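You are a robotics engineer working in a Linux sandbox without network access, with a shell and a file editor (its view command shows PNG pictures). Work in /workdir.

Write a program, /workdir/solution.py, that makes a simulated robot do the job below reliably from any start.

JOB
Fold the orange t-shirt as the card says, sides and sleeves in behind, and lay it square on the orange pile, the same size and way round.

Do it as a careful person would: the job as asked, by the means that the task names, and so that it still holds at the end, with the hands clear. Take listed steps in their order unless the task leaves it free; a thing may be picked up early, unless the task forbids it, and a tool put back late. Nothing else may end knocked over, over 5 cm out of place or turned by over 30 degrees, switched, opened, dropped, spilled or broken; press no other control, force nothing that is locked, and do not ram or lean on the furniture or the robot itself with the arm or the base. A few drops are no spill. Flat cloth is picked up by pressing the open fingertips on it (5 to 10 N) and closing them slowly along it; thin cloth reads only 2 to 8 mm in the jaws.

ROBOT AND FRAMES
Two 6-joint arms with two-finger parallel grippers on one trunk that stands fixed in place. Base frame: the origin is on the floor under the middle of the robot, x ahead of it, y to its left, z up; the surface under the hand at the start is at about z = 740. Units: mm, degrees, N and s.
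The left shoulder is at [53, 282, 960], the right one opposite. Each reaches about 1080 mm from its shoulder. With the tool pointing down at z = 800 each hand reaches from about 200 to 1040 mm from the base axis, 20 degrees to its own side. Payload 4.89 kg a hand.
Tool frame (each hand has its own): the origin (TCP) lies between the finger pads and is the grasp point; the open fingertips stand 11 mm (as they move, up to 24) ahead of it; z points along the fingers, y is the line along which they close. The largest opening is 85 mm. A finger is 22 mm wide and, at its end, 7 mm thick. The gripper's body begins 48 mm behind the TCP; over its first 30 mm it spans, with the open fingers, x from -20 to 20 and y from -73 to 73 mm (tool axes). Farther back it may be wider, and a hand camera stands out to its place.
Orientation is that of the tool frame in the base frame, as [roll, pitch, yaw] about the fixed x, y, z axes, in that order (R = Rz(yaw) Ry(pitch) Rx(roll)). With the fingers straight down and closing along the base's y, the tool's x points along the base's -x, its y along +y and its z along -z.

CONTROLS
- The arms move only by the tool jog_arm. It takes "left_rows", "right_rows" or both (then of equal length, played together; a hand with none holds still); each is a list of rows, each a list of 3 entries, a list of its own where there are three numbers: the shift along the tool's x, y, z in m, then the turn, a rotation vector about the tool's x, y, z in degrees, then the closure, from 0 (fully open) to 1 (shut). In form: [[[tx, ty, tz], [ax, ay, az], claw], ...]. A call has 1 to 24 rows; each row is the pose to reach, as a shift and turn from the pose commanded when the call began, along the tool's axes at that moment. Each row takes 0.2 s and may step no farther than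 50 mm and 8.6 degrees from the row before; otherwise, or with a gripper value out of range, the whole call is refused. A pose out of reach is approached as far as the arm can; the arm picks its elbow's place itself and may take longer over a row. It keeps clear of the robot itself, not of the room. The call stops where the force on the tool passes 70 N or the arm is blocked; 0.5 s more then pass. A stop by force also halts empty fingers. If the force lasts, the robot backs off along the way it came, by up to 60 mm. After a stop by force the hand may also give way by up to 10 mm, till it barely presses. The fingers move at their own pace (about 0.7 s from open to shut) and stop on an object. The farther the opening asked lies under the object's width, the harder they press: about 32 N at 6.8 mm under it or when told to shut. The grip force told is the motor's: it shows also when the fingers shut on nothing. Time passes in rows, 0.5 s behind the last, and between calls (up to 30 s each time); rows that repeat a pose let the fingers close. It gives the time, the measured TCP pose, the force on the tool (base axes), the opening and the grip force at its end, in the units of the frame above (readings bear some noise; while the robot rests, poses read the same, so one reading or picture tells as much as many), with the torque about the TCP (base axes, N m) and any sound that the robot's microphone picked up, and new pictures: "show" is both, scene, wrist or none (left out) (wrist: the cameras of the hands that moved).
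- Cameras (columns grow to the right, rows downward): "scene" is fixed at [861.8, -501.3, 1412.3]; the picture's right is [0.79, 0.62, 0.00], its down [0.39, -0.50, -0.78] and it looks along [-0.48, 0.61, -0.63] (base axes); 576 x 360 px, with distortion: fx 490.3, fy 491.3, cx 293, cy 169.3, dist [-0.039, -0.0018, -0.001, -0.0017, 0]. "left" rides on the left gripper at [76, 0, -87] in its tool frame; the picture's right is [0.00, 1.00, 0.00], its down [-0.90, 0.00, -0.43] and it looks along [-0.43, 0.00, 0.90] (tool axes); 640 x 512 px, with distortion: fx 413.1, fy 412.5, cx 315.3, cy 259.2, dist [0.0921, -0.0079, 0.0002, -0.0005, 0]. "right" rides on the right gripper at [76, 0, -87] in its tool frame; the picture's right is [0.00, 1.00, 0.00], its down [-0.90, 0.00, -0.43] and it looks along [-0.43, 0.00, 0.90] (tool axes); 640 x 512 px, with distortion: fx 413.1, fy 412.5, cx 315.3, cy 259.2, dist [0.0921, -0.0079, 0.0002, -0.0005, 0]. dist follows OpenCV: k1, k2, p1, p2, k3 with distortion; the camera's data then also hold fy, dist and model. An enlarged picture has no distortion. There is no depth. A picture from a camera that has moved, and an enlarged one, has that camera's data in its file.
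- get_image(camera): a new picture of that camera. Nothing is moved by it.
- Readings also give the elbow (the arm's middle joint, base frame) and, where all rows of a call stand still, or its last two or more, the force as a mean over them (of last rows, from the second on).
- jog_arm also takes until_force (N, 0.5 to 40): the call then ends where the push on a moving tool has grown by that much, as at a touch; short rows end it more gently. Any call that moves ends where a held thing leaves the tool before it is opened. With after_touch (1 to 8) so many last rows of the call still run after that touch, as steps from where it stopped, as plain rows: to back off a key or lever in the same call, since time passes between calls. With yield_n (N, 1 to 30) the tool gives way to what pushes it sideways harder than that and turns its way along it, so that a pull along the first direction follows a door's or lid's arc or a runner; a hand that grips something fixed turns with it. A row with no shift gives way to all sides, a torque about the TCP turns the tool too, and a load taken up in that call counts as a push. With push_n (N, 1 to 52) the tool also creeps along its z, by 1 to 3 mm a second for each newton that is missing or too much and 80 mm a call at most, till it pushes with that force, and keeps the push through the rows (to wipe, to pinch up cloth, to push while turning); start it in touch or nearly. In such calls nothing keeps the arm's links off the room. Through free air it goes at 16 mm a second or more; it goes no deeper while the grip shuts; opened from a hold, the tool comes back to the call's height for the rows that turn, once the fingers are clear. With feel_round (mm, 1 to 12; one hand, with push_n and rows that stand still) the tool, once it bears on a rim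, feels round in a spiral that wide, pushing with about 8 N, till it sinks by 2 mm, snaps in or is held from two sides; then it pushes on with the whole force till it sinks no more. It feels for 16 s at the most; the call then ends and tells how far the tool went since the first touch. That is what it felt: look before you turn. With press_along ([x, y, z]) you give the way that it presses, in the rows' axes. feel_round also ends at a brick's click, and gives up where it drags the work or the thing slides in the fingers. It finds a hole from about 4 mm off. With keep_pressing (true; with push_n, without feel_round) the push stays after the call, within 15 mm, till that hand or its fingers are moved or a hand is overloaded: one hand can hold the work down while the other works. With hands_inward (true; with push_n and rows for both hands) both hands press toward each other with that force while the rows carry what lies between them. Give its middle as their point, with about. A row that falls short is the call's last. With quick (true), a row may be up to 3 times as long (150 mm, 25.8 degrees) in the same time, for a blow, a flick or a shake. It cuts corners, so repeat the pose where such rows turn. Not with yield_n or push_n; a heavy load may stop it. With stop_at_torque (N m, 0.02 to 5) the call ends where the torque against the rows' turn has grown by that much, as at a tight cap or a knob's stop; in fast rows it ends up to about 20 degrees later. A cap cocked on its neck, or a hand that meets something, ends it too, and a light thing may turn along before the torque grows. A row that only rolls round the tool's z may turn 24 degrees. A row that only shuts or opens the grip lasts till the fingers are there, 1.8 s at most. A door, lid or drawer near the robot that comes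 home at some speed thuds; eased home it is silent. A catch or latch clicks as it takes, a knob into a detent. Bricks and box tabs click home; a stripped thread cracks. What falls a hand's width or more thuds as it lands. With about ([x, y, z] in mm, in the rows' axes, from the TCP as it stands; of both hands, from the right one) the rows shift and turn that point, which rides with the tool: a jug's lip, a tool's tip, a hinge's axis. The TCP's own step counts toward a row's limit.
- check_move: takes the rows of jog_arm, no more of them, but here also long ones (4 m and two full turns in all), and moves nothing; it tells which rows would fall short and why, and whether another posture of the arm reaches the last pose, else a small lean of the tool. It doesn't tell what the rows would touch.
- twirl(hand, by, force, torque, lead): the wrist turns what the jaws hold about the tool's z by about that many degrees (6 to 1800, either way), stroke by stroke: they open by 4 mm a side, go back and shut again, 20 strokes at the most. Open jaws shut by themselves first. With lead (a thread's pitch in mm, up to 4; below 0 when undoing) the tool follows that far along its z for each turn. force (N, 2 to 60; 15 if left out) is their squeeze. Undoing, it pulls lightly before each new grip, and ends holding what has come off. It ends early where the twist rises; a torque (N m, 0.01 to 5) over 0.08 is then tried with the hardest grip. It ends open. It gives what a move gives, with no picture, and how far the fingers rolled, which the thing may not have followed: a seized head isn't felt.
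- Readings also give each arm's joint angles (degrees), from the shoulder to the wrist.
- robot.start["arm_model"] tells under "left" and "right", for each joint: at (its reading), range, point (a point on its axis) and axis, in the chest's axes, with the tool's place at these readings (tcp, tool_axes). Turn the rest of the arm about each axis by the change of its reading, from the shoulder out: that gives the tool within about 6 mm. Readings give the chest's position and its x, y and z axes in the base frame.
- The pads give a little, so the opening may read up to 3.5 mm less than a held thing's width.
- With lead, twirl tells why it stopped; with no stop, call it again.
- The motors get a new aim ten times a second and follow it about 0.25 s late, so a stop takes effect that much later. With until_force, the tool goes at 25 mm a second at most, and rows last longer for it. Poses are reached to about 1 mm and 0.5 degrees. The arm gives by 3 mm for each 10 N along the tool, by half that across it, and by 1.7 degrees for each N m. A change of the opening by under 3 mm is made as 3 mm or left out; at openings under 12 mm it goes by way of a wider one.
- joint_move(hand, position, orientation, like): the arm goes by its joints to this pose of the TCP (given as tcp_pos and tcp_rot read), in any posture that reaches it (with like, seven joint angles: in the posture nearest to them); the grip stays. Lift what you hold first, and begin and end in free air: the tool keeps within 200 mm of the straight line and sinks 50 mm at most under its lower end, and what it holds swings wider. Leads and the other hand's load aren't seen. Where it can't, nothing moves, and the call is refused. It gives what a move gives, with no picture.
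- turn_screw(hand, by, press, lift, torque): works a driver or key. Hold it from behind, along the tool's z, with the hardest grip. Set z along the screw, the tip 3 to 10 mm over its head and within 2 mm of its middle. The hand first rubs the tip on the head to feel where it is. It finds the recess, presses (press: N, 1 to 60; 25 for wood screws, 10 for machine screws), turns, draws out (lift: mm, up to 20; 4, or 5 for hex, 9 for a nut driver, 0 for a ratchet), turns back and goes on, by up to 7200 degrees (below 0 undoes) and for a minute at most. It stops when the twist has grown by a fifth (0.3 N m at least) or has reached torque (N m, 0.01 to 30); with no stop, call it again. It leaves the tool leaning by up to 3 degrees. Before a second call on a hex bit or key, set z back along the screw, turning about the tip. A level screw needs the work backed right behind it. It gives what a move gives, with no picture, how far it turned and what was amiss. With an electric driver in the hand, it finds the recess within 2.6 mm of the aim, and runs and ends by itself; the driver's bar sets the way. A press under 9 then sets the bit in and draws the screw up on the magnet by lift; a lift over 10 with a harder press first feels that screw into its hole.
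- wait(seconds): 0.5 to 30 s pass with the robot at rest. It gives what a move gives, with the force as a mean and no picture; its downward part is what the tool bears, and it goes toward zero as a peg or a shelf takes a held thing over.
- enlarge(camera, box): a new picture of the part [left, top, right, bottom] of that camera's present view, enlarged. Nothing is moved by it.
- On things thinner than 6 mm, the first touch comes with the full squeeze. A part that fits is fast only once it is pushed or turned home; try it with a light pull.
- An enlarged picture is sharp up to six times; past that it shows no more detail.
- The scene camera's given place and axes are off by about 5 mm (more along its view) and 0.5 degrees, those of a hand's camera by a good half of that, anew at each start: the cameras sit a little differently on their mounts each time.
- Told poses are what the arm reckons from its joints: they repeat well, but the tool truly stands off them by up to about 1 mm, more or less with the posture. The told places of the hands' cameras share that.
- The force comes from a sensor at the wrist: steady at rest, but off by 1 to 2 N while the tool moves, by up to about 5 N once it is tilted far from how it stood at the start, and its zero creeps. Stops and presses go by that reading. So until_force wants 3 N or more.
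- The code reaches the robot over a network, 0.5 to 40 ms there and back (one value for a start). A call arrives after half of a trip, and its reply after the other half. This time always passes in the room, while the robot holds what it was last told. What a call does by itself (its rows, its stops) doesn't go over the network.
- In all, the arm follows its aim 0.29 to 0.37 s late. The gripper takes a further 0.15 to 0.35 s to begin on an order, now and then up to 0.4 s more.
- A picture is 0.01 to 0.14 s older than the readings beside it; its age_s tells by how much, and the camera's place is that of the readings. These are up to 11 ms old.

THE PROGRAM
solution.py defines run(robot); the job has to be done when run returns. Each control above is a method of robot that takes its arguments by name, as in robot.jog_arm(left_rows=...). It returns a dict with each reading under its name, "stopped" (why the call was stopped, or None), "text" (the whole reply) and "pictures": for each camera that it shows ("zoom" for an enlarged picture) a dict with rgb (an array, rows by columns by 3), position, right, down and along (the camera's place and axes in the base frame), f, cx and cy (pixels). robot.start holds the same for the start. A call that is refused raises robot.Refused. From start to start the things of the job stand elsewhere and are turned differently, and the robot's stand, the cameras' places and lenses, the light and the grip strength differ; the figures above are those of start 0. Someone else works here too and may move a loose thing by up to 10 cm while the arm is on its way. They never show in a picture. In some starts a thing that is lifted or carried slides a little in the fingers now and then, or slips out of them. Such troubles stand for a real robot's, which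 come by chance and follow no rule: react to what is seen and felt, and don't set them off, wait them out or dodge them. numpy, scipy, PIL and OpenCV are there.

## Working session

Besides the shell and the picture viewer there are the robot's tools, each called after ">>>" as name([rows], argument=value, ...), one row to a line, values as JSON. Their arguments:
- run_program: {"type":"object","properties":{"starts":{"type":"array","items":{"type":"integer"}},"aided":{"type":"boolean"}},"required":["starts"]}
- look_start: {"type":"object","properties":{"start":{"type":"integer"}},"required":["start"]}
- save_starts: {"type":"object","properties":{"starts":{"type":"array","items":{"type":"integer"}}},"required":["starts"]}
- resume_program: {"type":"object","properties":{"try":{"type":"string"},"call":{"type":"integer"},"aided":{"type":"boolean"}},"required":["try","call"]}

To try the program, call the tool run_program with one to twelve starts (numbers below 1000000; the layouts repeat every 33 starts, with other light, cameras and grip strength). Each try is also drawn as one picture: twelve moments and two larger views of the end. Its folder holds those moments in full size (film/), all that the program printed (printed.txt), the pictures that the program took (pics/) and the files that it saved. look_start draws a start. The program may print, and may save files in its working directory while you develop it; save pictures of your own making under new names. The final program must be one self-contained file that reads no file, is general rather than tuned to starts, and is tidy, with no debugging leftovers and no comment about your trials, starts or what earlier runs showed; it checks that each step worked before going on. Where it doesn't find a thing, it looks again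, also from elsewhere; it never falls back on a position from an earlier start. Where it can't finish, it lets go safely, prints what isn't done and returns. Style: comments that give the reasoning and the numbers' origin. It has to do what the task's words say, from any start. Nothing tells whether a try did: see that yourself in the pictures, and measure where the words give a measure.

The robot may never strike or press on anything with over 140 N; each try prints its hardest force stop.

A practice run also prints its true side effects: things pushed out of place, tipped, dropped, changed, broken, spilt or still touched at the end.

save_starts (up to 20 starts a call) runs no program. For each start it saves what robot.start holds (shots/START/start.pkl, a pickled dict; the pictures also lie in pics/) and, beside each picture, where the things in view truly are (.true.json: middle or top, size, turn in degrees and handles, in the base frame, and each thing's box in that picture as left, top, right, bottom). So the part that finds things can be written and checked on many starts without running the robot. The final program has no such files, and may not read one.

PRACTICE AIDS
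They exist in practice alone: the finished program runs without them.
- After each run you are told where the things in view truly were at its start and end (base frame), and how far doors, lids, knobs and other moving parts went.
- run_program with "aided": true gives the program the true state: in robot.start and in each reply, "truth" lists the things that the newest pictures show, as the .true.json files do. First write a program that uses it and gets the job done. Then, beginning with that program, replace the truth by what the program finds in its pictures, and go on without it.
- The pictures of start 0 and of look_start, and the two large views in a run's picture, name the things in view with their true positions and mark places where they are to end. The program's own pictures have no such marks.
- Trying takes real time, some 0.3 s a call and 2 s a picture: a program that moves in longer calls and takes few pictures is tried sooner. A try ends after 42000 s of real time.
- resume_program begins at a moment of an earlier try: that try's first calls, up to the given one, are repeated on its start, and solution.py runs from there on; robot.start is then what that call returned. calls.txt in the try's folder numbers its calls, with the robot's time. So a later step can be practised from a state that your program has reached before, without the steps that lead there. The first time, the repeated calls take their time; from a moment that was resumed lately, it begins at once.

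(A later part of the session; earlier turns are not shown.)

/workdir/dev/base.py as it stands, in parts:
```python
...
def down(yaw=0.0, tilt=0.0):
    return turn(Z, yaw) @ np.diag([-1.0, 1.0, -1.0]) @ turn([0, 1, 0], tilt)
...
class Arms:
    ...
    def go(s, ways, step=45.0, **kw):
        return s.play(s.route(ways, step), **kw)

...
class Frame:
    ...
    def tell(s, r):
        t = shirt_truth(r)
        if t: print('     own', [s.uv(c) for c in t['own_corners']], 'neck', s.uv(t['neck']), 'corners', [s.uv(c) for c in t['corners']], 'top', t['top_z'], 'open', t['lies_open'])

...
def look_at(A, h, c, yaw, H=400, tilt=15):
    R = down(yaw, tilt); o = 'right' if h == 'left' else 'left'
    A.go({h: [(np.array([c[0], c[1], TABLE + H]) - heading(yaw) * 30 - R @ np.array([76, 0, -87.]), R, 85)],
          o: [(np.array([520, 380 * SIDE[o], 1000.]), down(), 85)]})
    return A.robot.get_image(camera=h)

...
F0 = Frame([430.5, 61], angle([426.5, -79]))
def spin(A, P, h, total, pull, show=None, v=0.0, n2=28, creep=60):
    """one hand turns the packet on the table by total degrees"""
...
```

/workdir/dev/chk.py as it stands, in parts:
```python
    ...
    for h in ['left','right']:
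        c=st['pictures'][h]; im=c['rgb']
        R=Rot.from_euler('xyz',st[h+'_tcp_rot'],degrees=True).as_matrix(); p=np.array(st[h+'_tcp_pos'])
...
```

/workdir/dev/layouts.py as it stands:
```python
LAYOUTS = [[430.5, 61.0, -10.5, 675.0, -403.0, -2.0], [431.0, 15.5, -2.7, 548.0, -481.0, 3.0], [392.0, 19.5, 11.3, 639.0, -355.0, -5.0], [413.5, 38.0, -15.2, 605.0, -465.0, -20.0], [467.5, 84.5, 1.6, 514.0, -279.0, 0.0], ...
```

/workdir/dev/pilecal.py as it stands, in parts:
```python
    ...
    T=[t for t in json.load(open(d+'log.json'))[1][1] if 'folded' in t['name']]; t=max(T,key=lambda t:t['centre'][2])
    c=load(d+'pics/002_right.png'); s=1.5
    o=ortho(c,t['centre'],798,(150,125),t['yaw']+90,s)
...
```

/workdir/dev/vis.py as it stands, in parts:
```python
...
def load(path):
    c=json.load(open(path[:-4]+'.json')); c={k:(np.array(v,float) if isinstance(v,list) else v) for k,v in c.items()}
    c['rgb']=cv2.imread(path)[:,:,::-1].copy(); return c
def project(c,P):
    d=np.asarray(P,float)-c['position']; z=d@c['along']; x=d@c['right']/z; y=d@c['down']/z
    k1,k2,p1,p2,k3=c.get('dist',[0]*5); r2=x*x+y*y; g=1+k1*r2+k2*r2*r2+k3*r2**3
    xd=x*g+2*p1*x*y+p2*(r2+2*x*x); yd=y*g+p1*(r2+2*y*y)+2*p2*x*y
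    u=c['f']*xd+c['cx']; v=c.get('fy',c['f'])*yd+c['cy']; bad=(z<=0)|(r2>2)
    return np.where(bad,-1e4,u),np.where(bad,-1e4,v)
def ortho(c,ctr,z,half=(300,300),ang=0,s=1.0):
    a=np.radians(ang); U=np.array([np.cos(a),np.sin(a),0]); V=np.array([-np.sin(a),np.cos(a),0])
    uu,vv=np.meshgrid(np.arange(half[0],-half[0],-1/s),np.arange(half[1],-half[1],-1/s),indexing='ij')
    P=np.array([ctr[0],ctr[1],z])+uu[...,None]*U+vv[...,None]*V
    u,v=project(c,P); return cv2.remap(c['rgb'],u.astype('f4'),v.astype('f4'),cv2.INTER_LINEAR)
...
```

```bash
cd /workdir; cat dev/base.py > solution.py; cat >> solution.py <<'E'

def run(robot):
    A = Arms(robot); F = F0
    P = Frame(F(234, -2), F.yaw)
    A.go({'right': [(np.array([520, -330, 1000.]), down(), 85)], 'left': [(F(250, 100, 200), down(0), 50), (F(210, -40, 160), down(F.yaw + 90), 50)]})
    Q = spin(A, P, 'left', -170, 240, v=-68, show='wrist')
    Q.tell(look_at(A, 'left', Q(110, 0), 0, 380))
E
python3 -c "
import sys; sys.path.insert(0,'dev')
from vis import *
d=sorted(glob.glob('runs/*'))[-1]+'/pics/'
fs=sorted(glob.glob(d+'*.png'))[-3:]; print(fs)
c=load(fs[0])
o=ortho(c,(675,-403),822,(170,170),-2,1.5)[:,:,::-1].copy()
a=cv2.imread(fs[1])[::-1,::-1][60:260,130:410]; b=cv2.imread(fs[2])[::-1,::-1][30:230,170:450]
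cv2.imwrite('dev/v.png',np.hstack([o,cv2.resize(a,(600,510),interpolation=cv2.INTER_CUBIC),cv2.resize(b,(600,510),interpolation=cv2.INTER_CUBIC)]))
"
```

```text
['runs/018_start0/pics/081_right.png', 'runs/018_start0/pics/082_left.png', 'runs/018_start0/pics/082_right.png']
```

View /workdir/dev/v.png

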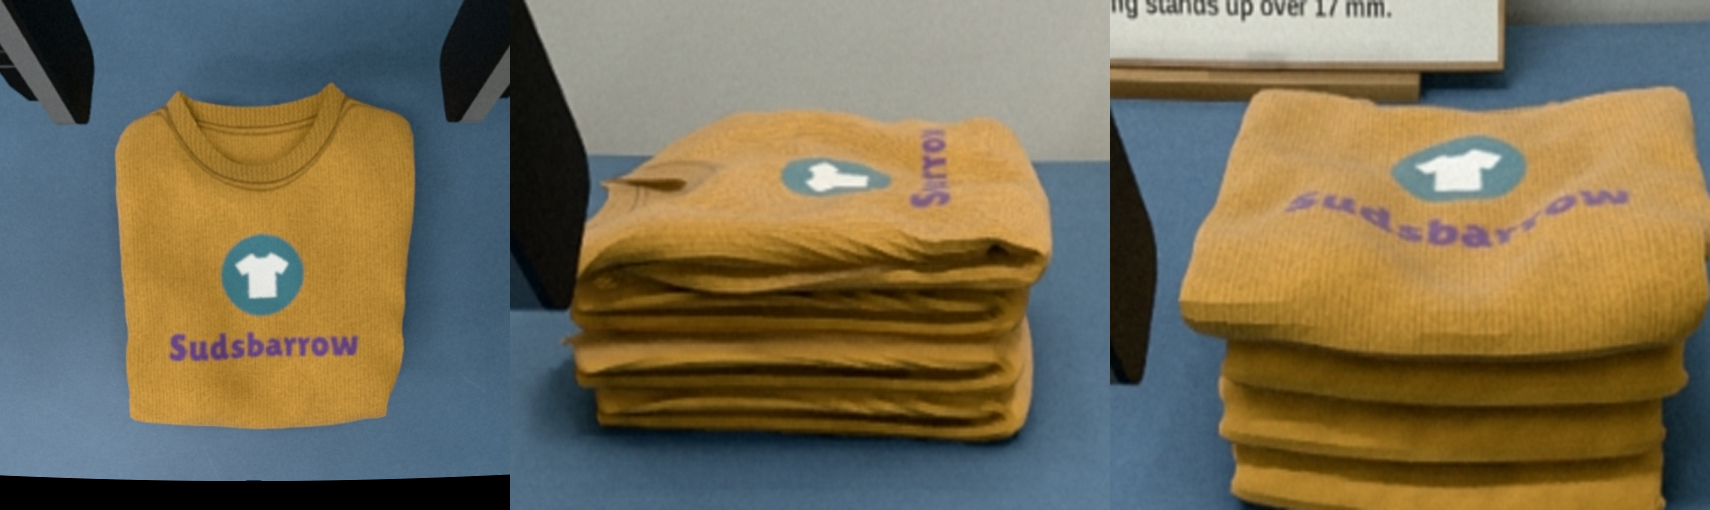

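>>> resume_program(try="runs/013_start0", call=17, aided=true)

```text
start 0: the program ran to its end; ended at 73 s after 8 calls; force stops 0; side effects: none; picture: runs/019_start0/film.png
truly, at the start (base frame, mm): orange t-shirt middle [658.0, 19.0, 742.0], its own corners (two of the hem, then the upper outer ends) [[400.0, -103.0, 742.0], [461.0, 225.0, 742.0], [817.0, 246.0, 743.0], [725.0, -250.0, 743.0]], the middle of its top edge [857.0, -18.0, 742.0], 100% lying open; folded orange t-shirt middle [675.0, -403.0, 792.0], turned -92.0 degrees; folded orange t-shirt middle [681.0, -399.0, 771.0], turned -91.0 degrees; folded orange t-shirt middle [675.0, -407.0, 750.0], turned -94.0 degrees
truly, at the end (base frame, mm): orange t-shirt middle [648.0, 102.0, 751.0], its own corners (two of the hem, then the upper outer ends) [[555.0, 174.0, 746.0], [536.0, 98.0, 745.0], [639.0, 148.0, 752.0], [610.0, 65.0, 750.0]], the middle of its top edge [540.0, 126.0, 742.0], 27% lying open; folded orange t-shirt middle [675.0, -403.0, 792.0], turned -92.0 degrees; folded orange t-shirt middle [681.0, -399.0, 771.0], turned -91.0 degrees; folded orange t-shirt middle [675.0, -407.0, 750.0], turned -94.0 degrees
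hover t 55.2 l: [645.4, -51.0, 773.9] F [-1.1, -0.5, 1.0] w 50.0 g 0.1 r: [520.0, -329.7, 1000.1] F [-0.4, 0.0, 0.2] w 84.8 g 0.1
shut t 58.6 l: [665.1, -54.1, 769.9] F [-3.6, -0.3, 7.0] w 8.4 g 32.1 r: [519.8, -329.6, 1000.2] F [-0.6, 0.0, 0.1] w 84.8 g 0.0
     own [[435, -49, 6], [429, 29, 5], [341, -45, 12], [347, 43, 10]] neck [432, 0, 2] corners [[425, 92, 6], [233, 84, 10], [251, -95, 27], [433, -91, 18]] top 776.0 open 0.26
spun t 67.1 l: [730.8, 137.3, 773.1] F [0.4, 0.5, 2.0] w 7.1 g 29.6 r: [519.8, -329.7, 1000.2] F [0.0, 0.3, 0.0] w 84.8 g 0.1
     own [[193, -102, 6], [212, -27, 5], [109, -77, 12], [137, 6, 10]] neck [208, -55, 2] corners [[15, -93, 7], [180, -143, 20], [220, 36, 6], [37, 73, 7]] top 775.0 open 0.26
free t 69.7 l: [778.2, 137.4, 851.0] F [-0.3, -0.1, 0.3] w 34.4 g 0.0 r: [520.0, -329.6, 1000.1] F [0.5, 0.2, 0.0] w 84.8 g 0.0
     own [[193, -103, 6], [212, -27, 5], [109, -78, 12], [137, 6, 10]] neck [208, -55, 2] corners [[-11, -93, 19], [180, -145, 16], [220, 36, 6], [25, 66, 15]] top 776.0 open 0.27
     own [[193, -103, 6], [212, -27, 5], [109, -78, 12], [137, 6, 10]] neck [208, -55, 2] corners [[-11, -93, 19], [180, -145, 16], [220, 36, 6], [25, 66, 15]] top 776.0 open 0.27
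```

```bash
cd /workdir; python3 -c "
import sys; sys.path.insert(0,'dev')
from vis import *
ims=[]
for f,ctr,a in (('runs/013_start0/pics/028_left.png',(765,-3),-10.5),('runs/015_start0/pics/040_left.png',(637,72),179.5),('runs/019_start0/pics/040_left.png',(632,105),166)):
    o=ortho(load(f),ctr,752,(140,125),a,2)[:,:,::-1].copy()
    for v in (-90,90): cv2.line(o,(int((125+v)*2),0),(int((125+v)*2),560),(0,0,255),1)
    ims.append(o)
cv2.imwrite('dev/v.png',np.hstack(ims))
"
```

```text
(no output)
```

View /workdir/dev/v.png

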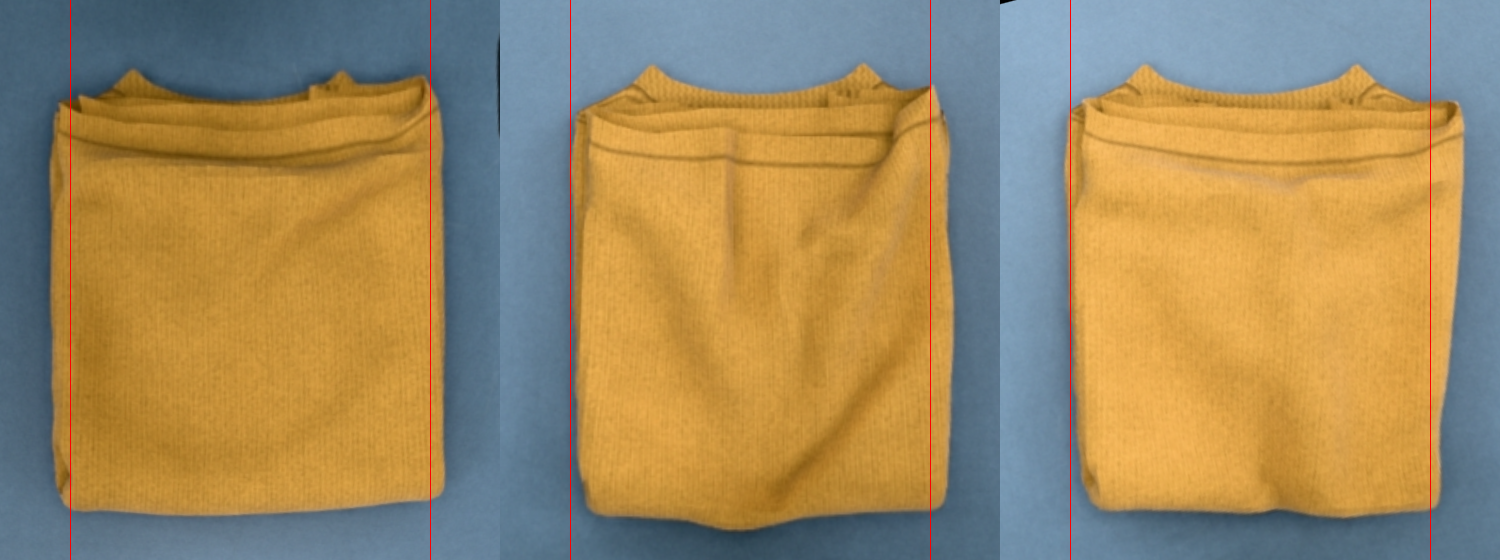

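```bash
mkdir -p /workdir/src; cd /workdir; cat > src/a_geometry.py <<'E'
"""Fold a t-shirt that lies face down, and lay it collar up on its pile.

1. Both hands fold the left side in, then the right side, each with its sleeve.
2. Both hands fold the hem up to the shoulders. The packet now lies face down.
3. One hand slides the packet half a turn round on the table. Turning it over end over end
   (step 4) reverses it, and two hands that hold it cannot change places.
4. Both hands lift it by the corners of its fold (from one hand it would hang in pleats) and
   draw it across the pile from the far edge to the near one, which leaves it face up.

Units are mm, degrees and N. Places on a garment are (u, v): u runs toward the collar, v to
the left of that.
"""
from collections import namedtuple

import cv2
import numpy as np
from scipy.spatial.transform import Rotation

HANDS = ('left', 'right')
SIDE = {'left': 1, 'right': -1}
X, Y, Z = np.eye(3)
TABLE = 740.0


class Trouble(Exception):
    """A step did not go as planned."""


# ---------------------------------------------------------------------------------- geometry

def unit(v):
    return v / np.linalg.norm(v)


def heading(degrees):
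    return np.array([np.cos(np.radians(degrees)), np.sin(np.radians(degrees)), 0.0])


def bearing(v):
    return np.degrees(np.arctan2(v[1], v[0]))


def wrapped(degrees):
    return (degrees + 180) % 360 - 180


class Frame:
    """Level axes of a garment. Called with (u, v, height over the table), it gives that point."""

    def __init__(self, origin, yaw):
        self.origin = np.array([origin[0], origin[1], TABLE])
        self.yaw = yaw
        self.U, self.V = heading(yaw), heading(yaw + 90)

    def __call__(self, u=0.0, v=0.0, height=0.0):
        u, v, height = (np.asarray(a, float)[..., None] for a in (u, v, height))
        return self.origin + u * self.U + v * self.V + height * Z

    def local(self, point):
        return (point - self.origin) @ self.U, (point - self.origin) @ self.V

    def moved(self, u, v, turn=0.0):
        return Frame(self(u, v), self.yaw + turn)
E
cat > src/b_seeing.py <<'E'


# ------------------------------------------------------------------------------------ seeing

# Half the outline of the open shirt as the hand cameras measure it, from the middle of the hem:
# hem corner, armpit, both ends of the cuff, shoulder seam, foot and point of the collar, nape.
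HALF_SHIRT = [(0, 166.5), (262, 167), (248, 205), (338, 261), (410, 140), (435, 68), (450, 54), (435, 25)]
HALF_WIDTH = 86.0     # of the folded strip; the creases' loops spread by 7 mm each under the top half
PILE_SIZE = (229.0, 189.0)
PILE_HEIGHT = 62.0    # three pieces of 21 mm
LOGO_TO_MIDDLE = 22.0  # the print on a folded piece: a round logo this far below the middle,
LOGO_TO_WORD = 49.0    # and a purple word, 130 mm long, this much lower still


def outline(left_folded=False, right_folded=False):
    """Corners of the shirt, clockwise from above, with the given sides folded in."""
    shoulder = np.interp(HALF_WIDTH, *np.array(HALF_SHIRT[5:3:-1]).T[::-1])
    narrow = [(0, HALF_WIDTH), (shoulder, HALF_WIDTH)] + HALF_SHIRT[5:]
    left, right = (narrow if folded else HALF_SHIRT for folded in (left_folded, right_folded))
    return np.array(left + [(u, -v) for u, v in right[::-1]], float)


def rectangle(u0, u1, half):
    return np.array([(u0, half), (u1, half), (u1, -half), (u0, -half)], float)


class View:
    """One picture, sorted into orange cloth (1), blue table (-1) and anything else (0)."""

    def __init__(self, picture):
        self.camera = picture
        r, g, b = np.moveaxis(cv2.GaussianBlur(picture['rgb'].astype(np.float32), (0, 0), 0.7), 2, 0)
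        # Red against blue does not change with the light: about 0.6 on the cloth and -0.15 on the
        # table. The black fingers mirror both colours, but dimly.
        warmth = (r - b) / (r + b + 1)
        self.kind = (((warmth > 0.27) & (r > 75)) * 1.0 - ((warmth < 0) & (b > 45))).astype(np.float32)
        self.purple = ((r > 1.15 * g) & (b > 0.95 * g) & (r > 60)).astype(np.float32)

    def at(self, points, image=None):
        """What the picture shows at a grid of points in the room (0 outside it)."""
        cam = self.camera
        ray = points - np.asarray(cam['position'])
        depth = np.maximum(ray @ np.asarray(cam['along']), 1.0)
        x, y = (ray @ np.asarray(cam[axis]) / depth for axis in ('right', 'down'))
        r2 = np.minimum(x * x + y * y, 2.0)
        k1, k2, p1, p2, k3 = cam['dist']
        gain = 1 + r2 * (k1 + r2 * (k2 + r2 * k3))
        col = cam['cx'] + cam['f'] * (x * gain + 2 * p1 * x * y + p2 * (r2 + 2 * x * x))
        row = cam['cy'] + cam['fy'] * (y * gain + 2 * p2 * x * y + p1 * (r2 + 2 * y * y))
        col, row = (np.clip(a, -9, 9999).astype(np.float32) for a in (col, row))
        return cv2.remap(self.kind if image is None else image, col, row, cv2.INTER_NEAREST)


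def grid(frame, u_range, v_range, step, height):
    u, v = np.meshgrid(np.arange(*u_range, step), np.arange(*v_range, step), indexing='ij')
    return u, v, frame(u, v, height)


def border(corners, spacing=6.0):
    """Points along an outline, clear of its corners, and their outward normals."""
    points, normals = [], []
    for a, b in zip(corners, np.roll(corners, -1, 0)):
        length = np.linalg.norm(b - a)
        along = (b - a) / length
        for s in np.arange(5.0, length - 4.0, spacing):
            points.append(a + s * along)
            normals.append((-along[1], along[0]))
    return np.array(points), np.array(normals)


def edge_offsets(views, frame, points, normals, height, span):
    """How far outside each point the nearest edge of cloth against table lies; nan if none shows."""
    s = np.arange(-span - 4, span + 7.0, 0.5)
    rays = points[:, None] + s[:, None] * normals[:, None]
    total, count = np.zeros(len(points)), np.zeros(len(points))
    for view in views:
        kind = view.at(frame(rays[..., 0], rays[..., 1], height))
        # 4 mm of cloth, then no more cloth, and table within the next 6 mm (the edge is blurred).
        run = np.lib.stride_tricks.sliding_window_view(kind, 20, axis=1)
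        edge = (run[..., :8] > 0).all(2) & (run[..., 8:] <= 0).all(2) & (run[..., 8:] < 0).any(2)
        where = np.where(edge, s[7:-12] + 0.25, np.inf)
        nearest = where[np.arange(len(where)), np.abs(where).argmin(1)]
        seen = np.isfinite(nearest)
        total += np.where(seen, nearest, 0)
        count += seen
    return np.where(count > 0, total / np.maximum(count, 1), np.nan)


def fit(views, frame, corners, height):
    """Shift and turn the frame until the outline lies on the edges in the pictures."""
    points, normals = border(corners)
    lever = points[:, 0] * normals[:, 1] - points[:, 1] * normals[:, 0]
    for span in (30, 20, 12, 12):
        offsets = edge_offsets(views, frame, points, normals, height, span)
        seen = np.isfinite(offsets)
        if seen.sum() < 20:
            break
        rows, offsets = np.c_[normals, np.radians(lever)][seen], offsets[seen]
        step = np.zeros(3)
        for scale in (span, 6.0, 3.0, 2.0):  # edges that disagree with the rest count less and less
            weight = 1 / (1 + ((offsets - rows @ step) / scale) ** 2)
            step = np.linalg.solve(rows.T * weight @ rows + 0.01 * np.eye(3), rows.T * weight @ offsets)
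        frame = frame.moved(*step)
    return frame


def mismatch(views, frame, corners, height, slack=9.0):
    """Share of the outline in view that has table `slack` mm inside it or cloth that far outside."""
    points, normals = border(corners)
    rays = points[:, None] + np.array([-slack, slack])[:, None] * normals[:, None]
    wrong = seen = 0
    for view in views:
        inside, outside = view.at(frame(rays[..., 0], rays[..., 1], height)).T
        wrong += ((inside < 0) | (outside > 0)).sum()
        seen += ((inside != 0) | (outside != 0)).sum()
    return wrong / seen if seen >= 10 else 1.0


def search(views, corners, yaws, without=None):
    """The frame in which the outline covers most cloth and has most table round it.

    All of the table within the arms' reach is searched, but for the pile (`without`).
    """
    step = 5.0
    x, y, points = grid(Frame((0, 0), 0), (-100, 1350), (-1000, 900), step, 4.0)
    kind = np.clip(sum(view.at(points) for view in views), -1, 1)
    if without is not None:
        u, v = without.local(points)
        kind[(abs(u) < PILE_SIZE[0] / 2 + 10) & (abs(v) < PILE_SIZE[1] / 2 + 10)] = -1
    middle = (corners.min(0) + corners.max(0)) / 2
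    radius = int(np.linalg.norm(corners - middle, axis=1).max() / step) + 7
    best = (-np.inf, None)
    for yaw in yaws:
        shape = np.zeros((2 * radius + 1,) * 2, np.uint8)
        turned = Frame((0, 0), yaw)(*(corners - middle).T)
        cv2.fillPoly(shape, [np.round(turned[:, 1::-1] / step + radius).astype(np.int32)], 1)
        template = (2.0 * shape - cv2.dilate(shape, np.ones((11, 11), np.uint8))).astype(np.float32)
        score = cv2.matchTemplate(kind, template, cv2.TM_CCORR)
        i, j = np.unravel_index(score.argmax(), score.shape)
        if score[i, j] > best[0]:
            place = (x[i + radius, j + radius], y[i + radius, j + radius])
            best = (score[i, j], Frame(place, yaw).moved(*-middle))
    return best[1]


def find_print(view, height):
    """Find a folded piece that lies face up at this height, by its print.

    Gives its frame (origin in the middle) and whether the whole print showed, or (None, False).
    """
    x, y, points = grid(Frame((0, 0), 0), (150, 1150), (-900, 600), 1.5, height)
    cloth = view.at(points) > 0
    near_cloth = cv2.blur(cloth.astype(np.float32), (41, 41)) > 0.35
    purple = (view.at(points, view.purple) > 0) & near_cloth
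    count, words = cv2.connectedComponents(cv2.dilate(purple.astype(np.uint8), np.ones((11, 11), np.uint8)))
    rough = None
    for word in sorted((purple & (words == k) for k in range(1, count)), key=np.sum, reverse=True)[:3]:
        if word.sum() < 60:
            break
        ink = np.c_[x[word], y[word]]
        spread, axes = np.linalg.eigh(np.cov(ink.T))
        length = np.sqrt(12 * spread[1])
        for turn in (90, -90):
            frame = Frame(ink.mean(0), wrapped(bearing(axes[:, 1]) + turn))
            u, v, patch = grid(frame, (14, 100), (-50, 51), 1.0, height)
            plain = view.at(patch) > 0
            radius = np.hypot(u - LOGO_TO_WORD, v)
            # The logo is a hole in the orange, 53 mm across, with cloth all round it.
            if 105 < length < 150 and plain[radius < 18].mean() < 0.1 and plain[(radius > 37) & (radius < 47)].mean() > 0.9:
                logo = ~plain & (radius < 37)
                return frame.moved(u[logo].mean() + LOGO_TO_MIDDLE, v[logo].mean()), True
        rough = rough or Frame(ink.mean(0), 0.0).moved(LOGO_TO_WORD + LOGO_TO_MIDDLE, 0)
    return rough, False
E
cat > dev/tvis.py <<'E'
import sys,time; sys.path.insert(0,'/workdir/dev')
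from vis import load
import json,glob,pickle
exec(open('/workdir/src/a_geometry.py').read()+open('/workdir/src/b_seeing.py').read())
from layouts import LAYOUTS
def report(k,views,close=None):
    L=LAYOUTS[k]; t=time.time()
    P=[find_print(v,PILE_HEIGHT-2) for v in views+([close] if close else [])]
    pile=next((p for p,ok in P[::-1] if p),None)
    O=outline(); F=fit(views,search(views,O,range(-42,43,6),pile),O,3)
    s=' '.join('-' if p is None else '%s(%.1f %.1f %.1f)'%('ok' if ok else 'rough',*Frame(L[3:5],L[5]).local(p.origin),p.yaw-L[5]) for p,ok in P)
    print(k,'shirt err %.1f %.1f %.1f mis %.2f'%(*Frame(L[:2],L[2]).local(F.origin),F.yaw-L[2],mismatch(views,F,O,3)),'pile',s,'%.1fs'%(time.time()-t))
    pts,ns=border(O); return edge_offsets(views,F,pts,ns,3,12)
res=[]
for k in range(11):
    d=f'/workdir/runs/017_start{k}/pics/'
    res.append(report(k,[View(load(d+'001_left.png')),View(load(d+'001_right.png'))],View(load(d+'002_right.png')) if glob.glob(d+'002_right.png') else None))
pts,ns=border(outline()); m=np.nanmedian(res,0)
seg=np.r_[0,np.nonzero(np.abs(np.diff(ns,axis=0)).sum(1)>1e-6)[0]+1,len(pts)]
for a,b in zip(seg,seg[1:]): print(np.round(pts[a]),np.round(pts[b-1]),np.round(m[np.linspace(a,b-1,5).astype(int)],1))
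for k in range(33):
    s=pickle.load(open(f'/workdir/shots/{k}/start.pkl','rb'))
    report(k,[View(s['pictures'][h]) for h in HANDS])
E
python3 dev/tvis.py 2>&1 | grep -v Warn
```

```text
0 shirt err -1.0 0.2 0.1 mis 0.02 pile - ok(-3.8 0.4 0.2) ok(2.9 -0.6 0.4) 0.3s
1 shirt err -2.1 -2.5 0.3 mis 0.01 pile - ok(-1.3 4.5 0.7) ok(-0.8 3.2 1.3) 0.2s
2 shirt err 0.8 3.2 -0.3 mis 0.01 pile - rough(-4.0 31.5 5.0) ok(-1.3 -1.7 0.8) 0.2s
3 shirt err -2.0 1.2 0.3 mis 0.01 pile - ok(-4.3 4.9 0.5) ok(-0.4 3.7 1.1) 0.2s
4 shirt err 0.1 2.7 -0.2 mis 0.00 pile - ok(-3.1 2.5 1.0) ok(-1.9 2.1 1.3) 0.2s
5 shirt err 2.4 -0.3 0.4 mis 0.01 pile - ok(1.4 3.5 -0.3) 0.2s
6 shirt err -0.7 -3.4 0.1 mis 0.03 pile - rough(-10.1 -25.3 -27.0) 0.2s
7 shirt err 1.5 -4.0 0.0 mis 0.00 pile - ok(-3.1 0.7 -0.1) ok(0.5 -0.6 0.3) 0.2s
8 shirt err -2.4 0.2 -0.0 mis 0.02 pile - ok(-0.6 0.6 0.3) ok(-0.5 1.8 0.8) 0.3s
9 shirt err -2.0 1.5 0.1 mis 0.01 pile - ok(-2.5 4.6 0.4) ok(-0.9 3.6 0.9) 0.3s
10 shirt err -1.5 -4.1 0.1 mis 0.00 pile - ok(0.4 0.9 0.5) ok(1.5 0.9 0.7) 0.2s
[  5. 167.] [257. 167.] [-0.5  0.  -0.8 -0.5 -0.2]
[260. 172.] [250. 200.] [1.2 0.8 1.5 1.2 1.8]
[252. 208.] [334. 258.] [-0.2  0.2  0.2  0.2 -0.8]
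[341. 257.] [405. 148.] [-1.8  1.2  1.2 -1.  -1.5]
[412. 135.] [433.  73.] [-3.8 -2.5 -2.2 -2.8 -0.8]
[439.  65.] [443.  60.] [-1.8 -1.8 -1.8 -1.8 -1.8]
[448.  50.] [439.  34.] [-1.8 -1.8 -2.8 -3.2 -2.2]
[435.  20.] [435. -16.] [-1.8 -1.8 -2.5 -2.1 -1.2]
[437. -29.] [446. -45.] [-1.2 -1.2 -1.2 -2.2 -1.8]
[446. -57.] [442. -62.] [-2.5 -2.5 -2.5 -2.5 -1.5]
[433. -73.] [ 412. -135.] [ 0.8  0.8 -0.8 -1.2 -1.8]
[ 407. -144.] [ 343. -253.] [-1.8  1.   2.   1.8  2.2]
[ 334. -258.] [ 252. -208.] [-0.2  0.2  0.5  0.5 -0.2]
[ 250. -200.] [ 260. -172.] [1.2 1.5 0.5 0.8 0.9]
[ 257. -167.] [   5. -167.] [ 0.1 -1.  -1.2 -0.8 -0.8]
[   0. -162.] [  0. 156.] [-0.8 -0.5 -0.5 -0.5 -0.2]
0 shirt err -0.1 1.4 -0.1 mis 0.03 pile - ok(-1.5 0.6 -0.1) 0.2s
1 shirt err -1.4 -2.9 0.4 mis 0.01 pile - - 0.2s
2 shirt err 1.3 -3.5 0.5 mis 0.01 pile - rough(-3.2 31.9 5.0) 0.2s
3 shirt err -2.4 -0.5 0.3 mis 0.04 pile - ok(-3.1 5.7 0.7) 0.2s
4 shirt err -1.2 4.3 -0.3 mis 0.01 pile - rough(0.7 22.2 0.0) 0.2s
5 shirt err 1.0 -1.2 0.5 mis 0.01 pile - rough(-5.9 53.5 25.0) 0.2s
6 shirt err -0.5 -4.2 0.4 mis 0.01 pile - ok(-2.0 2.9 -0.1) 0.2s
7 shirt err 1.4 -3.9 0.1 mis 0.00 pile - ok(-2.7 1.9 -0.1) 0.2s
8 shirt err -2.1 -1.0 0.3 mis 0.01 pile - ok(-0.9 1.4 -0.3) 0.2s
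9 shirt err -1.8 -1.0 0.4 mis 0.00 pile - ok(-2.3 4.4 0.5) 0.2s
10 shirt err 1.9 -2.8 0.4 mis 0.01 pile - - 0.2s
11 shirt err 3.0 1.3 0.0 mis 0.00 pile - rough(-2.5 60.9 13.0) 0.2s
12 shirt err 0.6 -0.3 0.4 mis 0.00 pile - ok(-1.1 5.0 -0.5) 0.2s
13 shirt err 3.4 -0.6 -0.3 mis 0.00 pile - rough(-1.7 36.6 -2.0) 0.2s
14 shirt err -0.7 -2.8 -0.1 mis 0.01 pile - - 0.2s
15 shirt err 4.9 -3.4 0.3 mis 0.01 pile - rough(-0.7 20.9 -5.0) 0.2s
16 shirt err 1.3 -0.5 0.4 mis 0.01 pile - ok(-2.5 5.2 0.1) 0.2s
17 shirt err 0.7 -5.1 0.2 mis 0.00 pile - - 0.2s
18 shirt err 0.6 1.3 0.6 mis 0.00 pile - - 0.2s
19 shirt err -2.5 -2.8 0.6 mis 0.00 pile - - 0.2s
20 shirt err 2.0 0.4 0.1 mis 0.00 pile - ok(-0.1 7.1 0.6) 0.2s
21 shirt err 2.7 -0.3 -0.1 mis 0.00 pile - - 0.2s
22 shirt err -0.0 -4.0 0.4 mis 0.01 pile - rough(-4.1 2.0 -26.0) 0.2s
23 shirt err 0.9 6.9 -0.8 mis 0.00 pile - ok(-3.4 9.1 0.9) 0.2s
24 shirt err 2.2 -3.8 0.4 mis 0.00 pile - rough(2.0 46.4 8.0) 0.2s
25 shirt err 2.1 2.2 -0.3 mis 0.04 pile - ok(-2.9 4.4 0.7) 0.2s
26 shirt err 4.2 3.3 -0.2 mis 0.00 pile - rough(0.9 44.0 5.0) 0.2s
27 shirt err -2.0 -1.5 0.2 mis 0.04 pile - ok(-1.6 6.7 0.5) 0.2s
28 shirt err -1.7 -0.6 -0.4 mis 0.00 pile - - 0.2s
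29 shirt err -1.1 -0.7 -0.0 mis 0.00 pile - - 0.2s
30 shirt err -0.1 -0.1 0.1 mis 0.00 pile - - 0.2s
31 shirt err -1.5 -3.4 0.2 mis 0.02 pile - - 0.2s
32 shirt err -1.8 -5.6 0.9 mis 0.00 pile - ok(-3.0 4.4 0.3) 0.2s
```

```bash
cd /workdir && ls . src dev runs && cat src/a_geometry.py && cat src/b_seeing.py
```

```text
.:
dev
pics
runs
shots
solution.py
src
start0

dev:
base.py
chk.py
layouts.py
pilecal.py
sheet.py
sheet0.png
sheet1.png
sheet2.png
sheet3.png
sheet4.png
sheet5.png
tips.py
tvis.py
v.png
vis.py

runs:
002_start1
004_start0
005_start0
006_start0
007_start0
008_start0
009_start0
010_start0
010_start1
011_start0
012_start0
013_start0
014_start0
015_start0
016_start0
017_start0
017_start1
017_start10
017_start2
017_start3
017_start4
017_start5
017_start6
017_start7
017_start8
017_start9
018_start0
019_start0

src:
a_geometry.py
b_seeing.py
"""Fold a t-shirt that lies face down, and lay it collar up on its pile.

1. Both hands fold the left side in, then the right side, each with its sleeve.
2. Both hands fold the hem up to the shoulders. The packet now lies face down.
3. One hand slides the packet half a turn round on the table. Turning it over end over end
   (step 4) reverses it, and two hands that hold it cannot change places.
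4. Both hands lift it by the corners of its fold (from one hand it would hang in pleats) and
   draw it across the pile from the far edge to the near one, which leaves it face up.

Units are mm, degrees and N. Places on a garment are (u, v): u runs toward the collar, v to
the left of that.
"""
from collections import namedtuple

import cv2
import numpy as np
from scipy.spatial.transform import Rotation

HANDS = ('left', 'right')
SIDE = {'left': 1, 'right': -1}
X, Y, Z = np.eye(3)
TABLE = 740.0


class Trouble(Exception):
    """A step did not go as planned."""


# ---------------------------------------------------------------------------------- geometry

def unit(v):
    return v / np.linalg.norm(v)


def heading(degrees):
    return np.array([np.cos(np.radians(degrees)), np.sin(np.radians(degrees)), 0.0])


def bearing(v):
    return np.degrees(np.arctan2(v[1], v[0]))


def wrapped(degrees):
    return (degrees + 180) % 360 - 180


class Frame:
    """Level axes of a garment. Called with (u, v, height over the table), it gives that point."""

    def __init__(self, origin, yaw):
        self.origin = np.array([origin[0], origin[1], TABLE])
        self.yaw = yaw
        self.U, self.V = heading(yaw), heading(yaw + 90)

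    def __call__(self, u=0.0, v=0.0, height=0.0):
        u, v, height = (np.asarray(a, float)[..., None] for a in (u, v, height))
        return self.origin + u * self.U + v * self.V + height * Z

    def local(self, point):
        return (point - self.origin) @ self.U, (point - self.origin) @ self.V

    def moved(self, u, v, turn=0.0):
        return Frame(self(u, v), self.yaw + turn)


# ------------------------------------------------------------------------------------ seeing

# Half the outline of the open shirt as the hand cameras measure it, from the middle of the hem:
# hem corner, armpit, both ends of the cuff, shoulder seam, foot and point of the collar, nape.
HALF_SHIRT = [(0, 166.5), (262, 167), (248, 205), (338, 261), (410, 140), (435, 68), (450, 54), (435, 25)]
HALF_WIDTH = 86.0     # of the folded strip; the creases' loops spread by 7 mm each under the top half
PILE_SIZE = (229.0, 189.0)
PILE_HEIGHT = 62.0    # three pieces of 21 mm
LOGO_TO_MIDDLE = 22.0  # the print on a folded piece: a round logo this far below the middle,
LOGO_TO_WORD = 49.0    # and a purple word, 130 mm long, this much lower still


def outline(left_folded=False, right_folded=False):
    """Corners of the shirt, clockwise from above, with the given sides folded in."""
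    shoulder = np.interp(HALF_WIDTH, *np.array(HALF_SHIRT[5:3:-1]).T[::-1])
    narrow = [(0, HALF_WIDTH), (shoulder, HALF_WIDTH)] + HALF_SHIRT[5:]
    left, right = (narrow if folded else HALF_SHIRT for folded in (left_folded, right_folded))
    return np.array(left + [(u, -v) for u, v in right[::-1]], float)


def rectangle(u0, u1, half):
    return np.array([(u0, half), (u1, half), (u1, -half), (u0, -half)], float)


class View:
    """One picture, sorted into orange cloth (1), blue table (-1) and anything else (0)."""

    def __init__(self, picture):
        self.camera = picture
        r, g, b = np.moveaxis(cv2.GaussianBlur(picture['rgb'].astype(np.float32), (0, 0), 0.7), 2, 0)
        # Red against blue does not change with the light: about 0.6 on the cloth and -0.15 on the
        # table. The black fingers mirror both colours, but dimly.
        warmth = (r - b) / (r + b + 1)
        self.kind = (((warmth > 0.27) & (r > 75)) * 1.0 - ((warmth < 0) & (b > 45))).astype(np.float32)
        self.purple = ((r > 1.15 * g) & (b > 0.95 * g) & (r > 60)).astype(np.float32)

    def at(self, points, image=None):
        """What the picture shows at a grid of points in the room (0 outside it)."""
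        cam = self.camera
        ray = points - np.asarray(cam['position'])
        depth = np.maximum(ray @ np.asarray(cam['along']), 1.0)
        x, y = (ray @ np.asarray(cam[axis]) / depth for axis in ('right', 'down'))
        r2 = np.minimum(x * x + y * y, 2.0)
        k1, k2, p1, p2, k3 = cam['dist']
        gain = 1 + r2 * (k1 + r2 * (k2 + r2 * k3))
        col = cam['cx'] + cam['f'] * (x * gain + 2 * p1 * x * y + p2 * (r2 + 2 * x * x))
        row = cam['cy'] + cam['fy'] * (y * gain + 2 * p2 * x * y + p1 * (r2 + 2 * y * y))
        col, row = (np.clip(a, -9, 9999).astype(np.float32) for a in (col, row))
        return cv2.remap(self.kind if image is None else image, col, row, cv2.INTER_NEAREST)


def grid(frame, u_range, v_range, step, height):
    u, v = np.meshgrid(np.arange(*u_range, step), np.arange(*v_range, step), indexing='ij')
    return u, v, frame(u, v, height)


def border(corners, spacing=6.0):
    """Points along an outline, clear of its corners, and their outward normals."""
    points, normals = [], []
    for a, b in zip(corners, np.roll(corners, -1, 0)):
        length = np.linalg.norm(b - a)
        along = (b - a) / length
        for s in np.arange(5.0, length - 4.0, spacing):
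            points.append(a + s * along)
            normals.append((-along[1], along[0]))
    return np.array(points), np.array(normals)


def edge_offsets(views, frame, points, normals, height, span):
    """How far outside each point the nearest edge of cloth against table lies; nan if none shows."""
    s = np.arange(-span - 4, span + 7.0, 0.5)
    rays = points[:, None] + s[:, None] * normals[:, None]
    total, count = np.zeros(len(points)), np.zeros(len(points))
    for view in views:
        kind = view.at(frame(rays[..., 0], rays[..., 1], height))
        # 4 mm of cloth, then no more cloth, and table within the next 6 mm (the edge is blurred).
        run = np.lib.stride_tricks.sliding_window_view(kind, 20, axis=1)
        edge = (run[..., :8] > 0).all(2) & (run[..., 8:] <= 0).all(2) & (run[..., 8:] < 0).any(2)
        where = np.where(edge, s[7:-12] + 0.25, np.inf)
        nearest = where[np.arange(len(where)), np.abs(where).argmin(1)]
        seen = np.isfinite(nearest)
        total += np.where(seen, nearest, 0)
        count += seen
    return np.where(count > 0, total / np.maximum(count, 1), np.nan)


def fit(views, frame, corners, height):
    """Shift and turn the frame until the outline lies on the edges in the pictures."""
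    points, normals = border(corners)
    lever = points[:, 0] * normals[:, 1] - points[:, 1] * normals[:, 0]
    for span in (30, 20, 12, 12):
        offsets = edge_offsets(views, frame, points, normals, height, span)
        seen = np.isfinite(offsets)
        if seen.sum() < 20:
            break
        rows, offsets = np.c_[normals, np.radians(lever)][seen], offsets[seen]
        step = np.zeros(3)
        for scale in (span, 6.0, 3.0, 2.0):  # edges that disagree with the rest count less and less
            weight = 1 / (1 + ((offsets - rows @ step) / scale) ** 2)
            step = np.linalg.solve(rows.T * weight @ rows + 0.01 * np.eye(3), rows.T * weight @ offsets)
        frame = frame.moved(*step)
    return frame


def mismatch(views, frame, corners, height, slack=9.0):
    """Share of the outline in view that has table `slack` mm inside it or cloth that far outside."""
    points, normals = border(corners)
    rays = points[:, None] + np.array([-slack, slack])[:, None] * normals[:, None]
    wrong = seen = 0
    for view in views:
        inside, outside = view.at(frame(rays[..., 0], rays[..., 1], height)).T
        wrong += ((inside < 0) | (outside > 0)).sum()
        seen += ((inside != 0) | (outside != 0)).sum()
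    return wrong / seen if seen >= 10 else 1.0


def search(views, corners, yaws, without=None):
    """The frame in which the outline covers most cloth and has most table round it.

    All of the table within the arms' reach is searched, but for the pile (`without`).
    """
    step = 5.0
    x, y, points = grid(Frame((0, 0), 0), (-100, 1350), (-1000, 900), step, 4.0)
    kind = np.clip(sum(view.at(points) for view in views), -1, 1)
    if without is not None:
        u, v = without.local(points)
        kind[(abs(u) < PILE_SIZE[0] / 2 + 10) & (abs(v) < PILE_SIZE[1] / 2 + 10)] = -1
    middle = (corners.min(0) + corners.max(0)) / 2
    radius = int(np.linalg.norm(corners - middle, axis=1).max() / step) + 7
    best = (-np.inf, None)
    for yaw in yaws:
        shape = np.zeros((2 * radius + 1,) * 2, np.uint8)
        turned = Frame((0, 0), yaw)(*(corners - middle).T)
        cv2.fillPoly(shape, [np.round(turned[:, 1::-1] / step + radius).astype(np.int32)], 1)
        template = (2.0 * shape - cv2.dilate(shape, np.ones((11, 11), np.uint8))).astype(np.float32)
        score = cv2.matchTemplate(kind, template, cv2.TM_CCORR)
        i, j = np.unravel_index(score.argmax(), score.shape)
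        if score[i, j] > best[0]:
            place = (x[i + radius, j + radius], y[i + radius, j + radius])
            best = (score[i, j], Frame(place, yaw).moved(*-middle))
    return best[1]


def find_print(view, height):
    """Find a folded piece that lies face up at this height, by its print.

    Gives its frame (origin in the middle) and whether the whole print showed, or (None, False).
    """
    x, y, points = grid(Frame((0, 0), 0), (150, 1150), (-900, 600), 1.5, height)
    cloth = view.at(points) > 0
    near_cloth = cv2.blur(cloth.astype(np.float32), (41, 41)) > 0.35
    purple = (view.at(points, view.purple) > 0) & near_cloth
    count, words = cv2.connectedComponents(cv2.dilate(purple.astype(np.uint8), np.ones((11, 11), np.uint8)))
    rough = None
    for word in sorted((purple & (words == k) for k in range(1, count)), key=np.sum, reverse=True)[:3]:
        if word.sum() < 60:
            break
        ink = np.c_[x[word], y[word]]
        spread, axes = np.linalg.eigh(np.cov(ink.T))
        length = np.sqrt(12 * spread[1])
        for turn in (90, -90):
            frame = Frame(ink.mean(0), wrapped(bearing(axes[:, 1]) + turn))
            u, v, patch = grid(frame, (14, 100), (-50, 51), 1.0, height)
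            plain = view.at(patch) > 0
            radius = np.hypot(u - LOGO_TO_WORD, v)
            # The logo is a hole in the orange, 53 mm across, with cloth all round it.
            if 105 < length < 150 and plain[radius < 18].mean() < 0.1 and plain[(radius > 37) & (radius < 47)].mean() > 0.9:
                logo = ~plain & (radius < 37)
                return frame.moved(u[logo].mean() + LOGO_TO_MIDDLE, v[logo].mean()), True
        rough = rough or Frame(ink.mean(0), 0.0).moved(LOGO_TO_WORD + LOGO_TO_MIDDLE, 0)
    return rough, False
```

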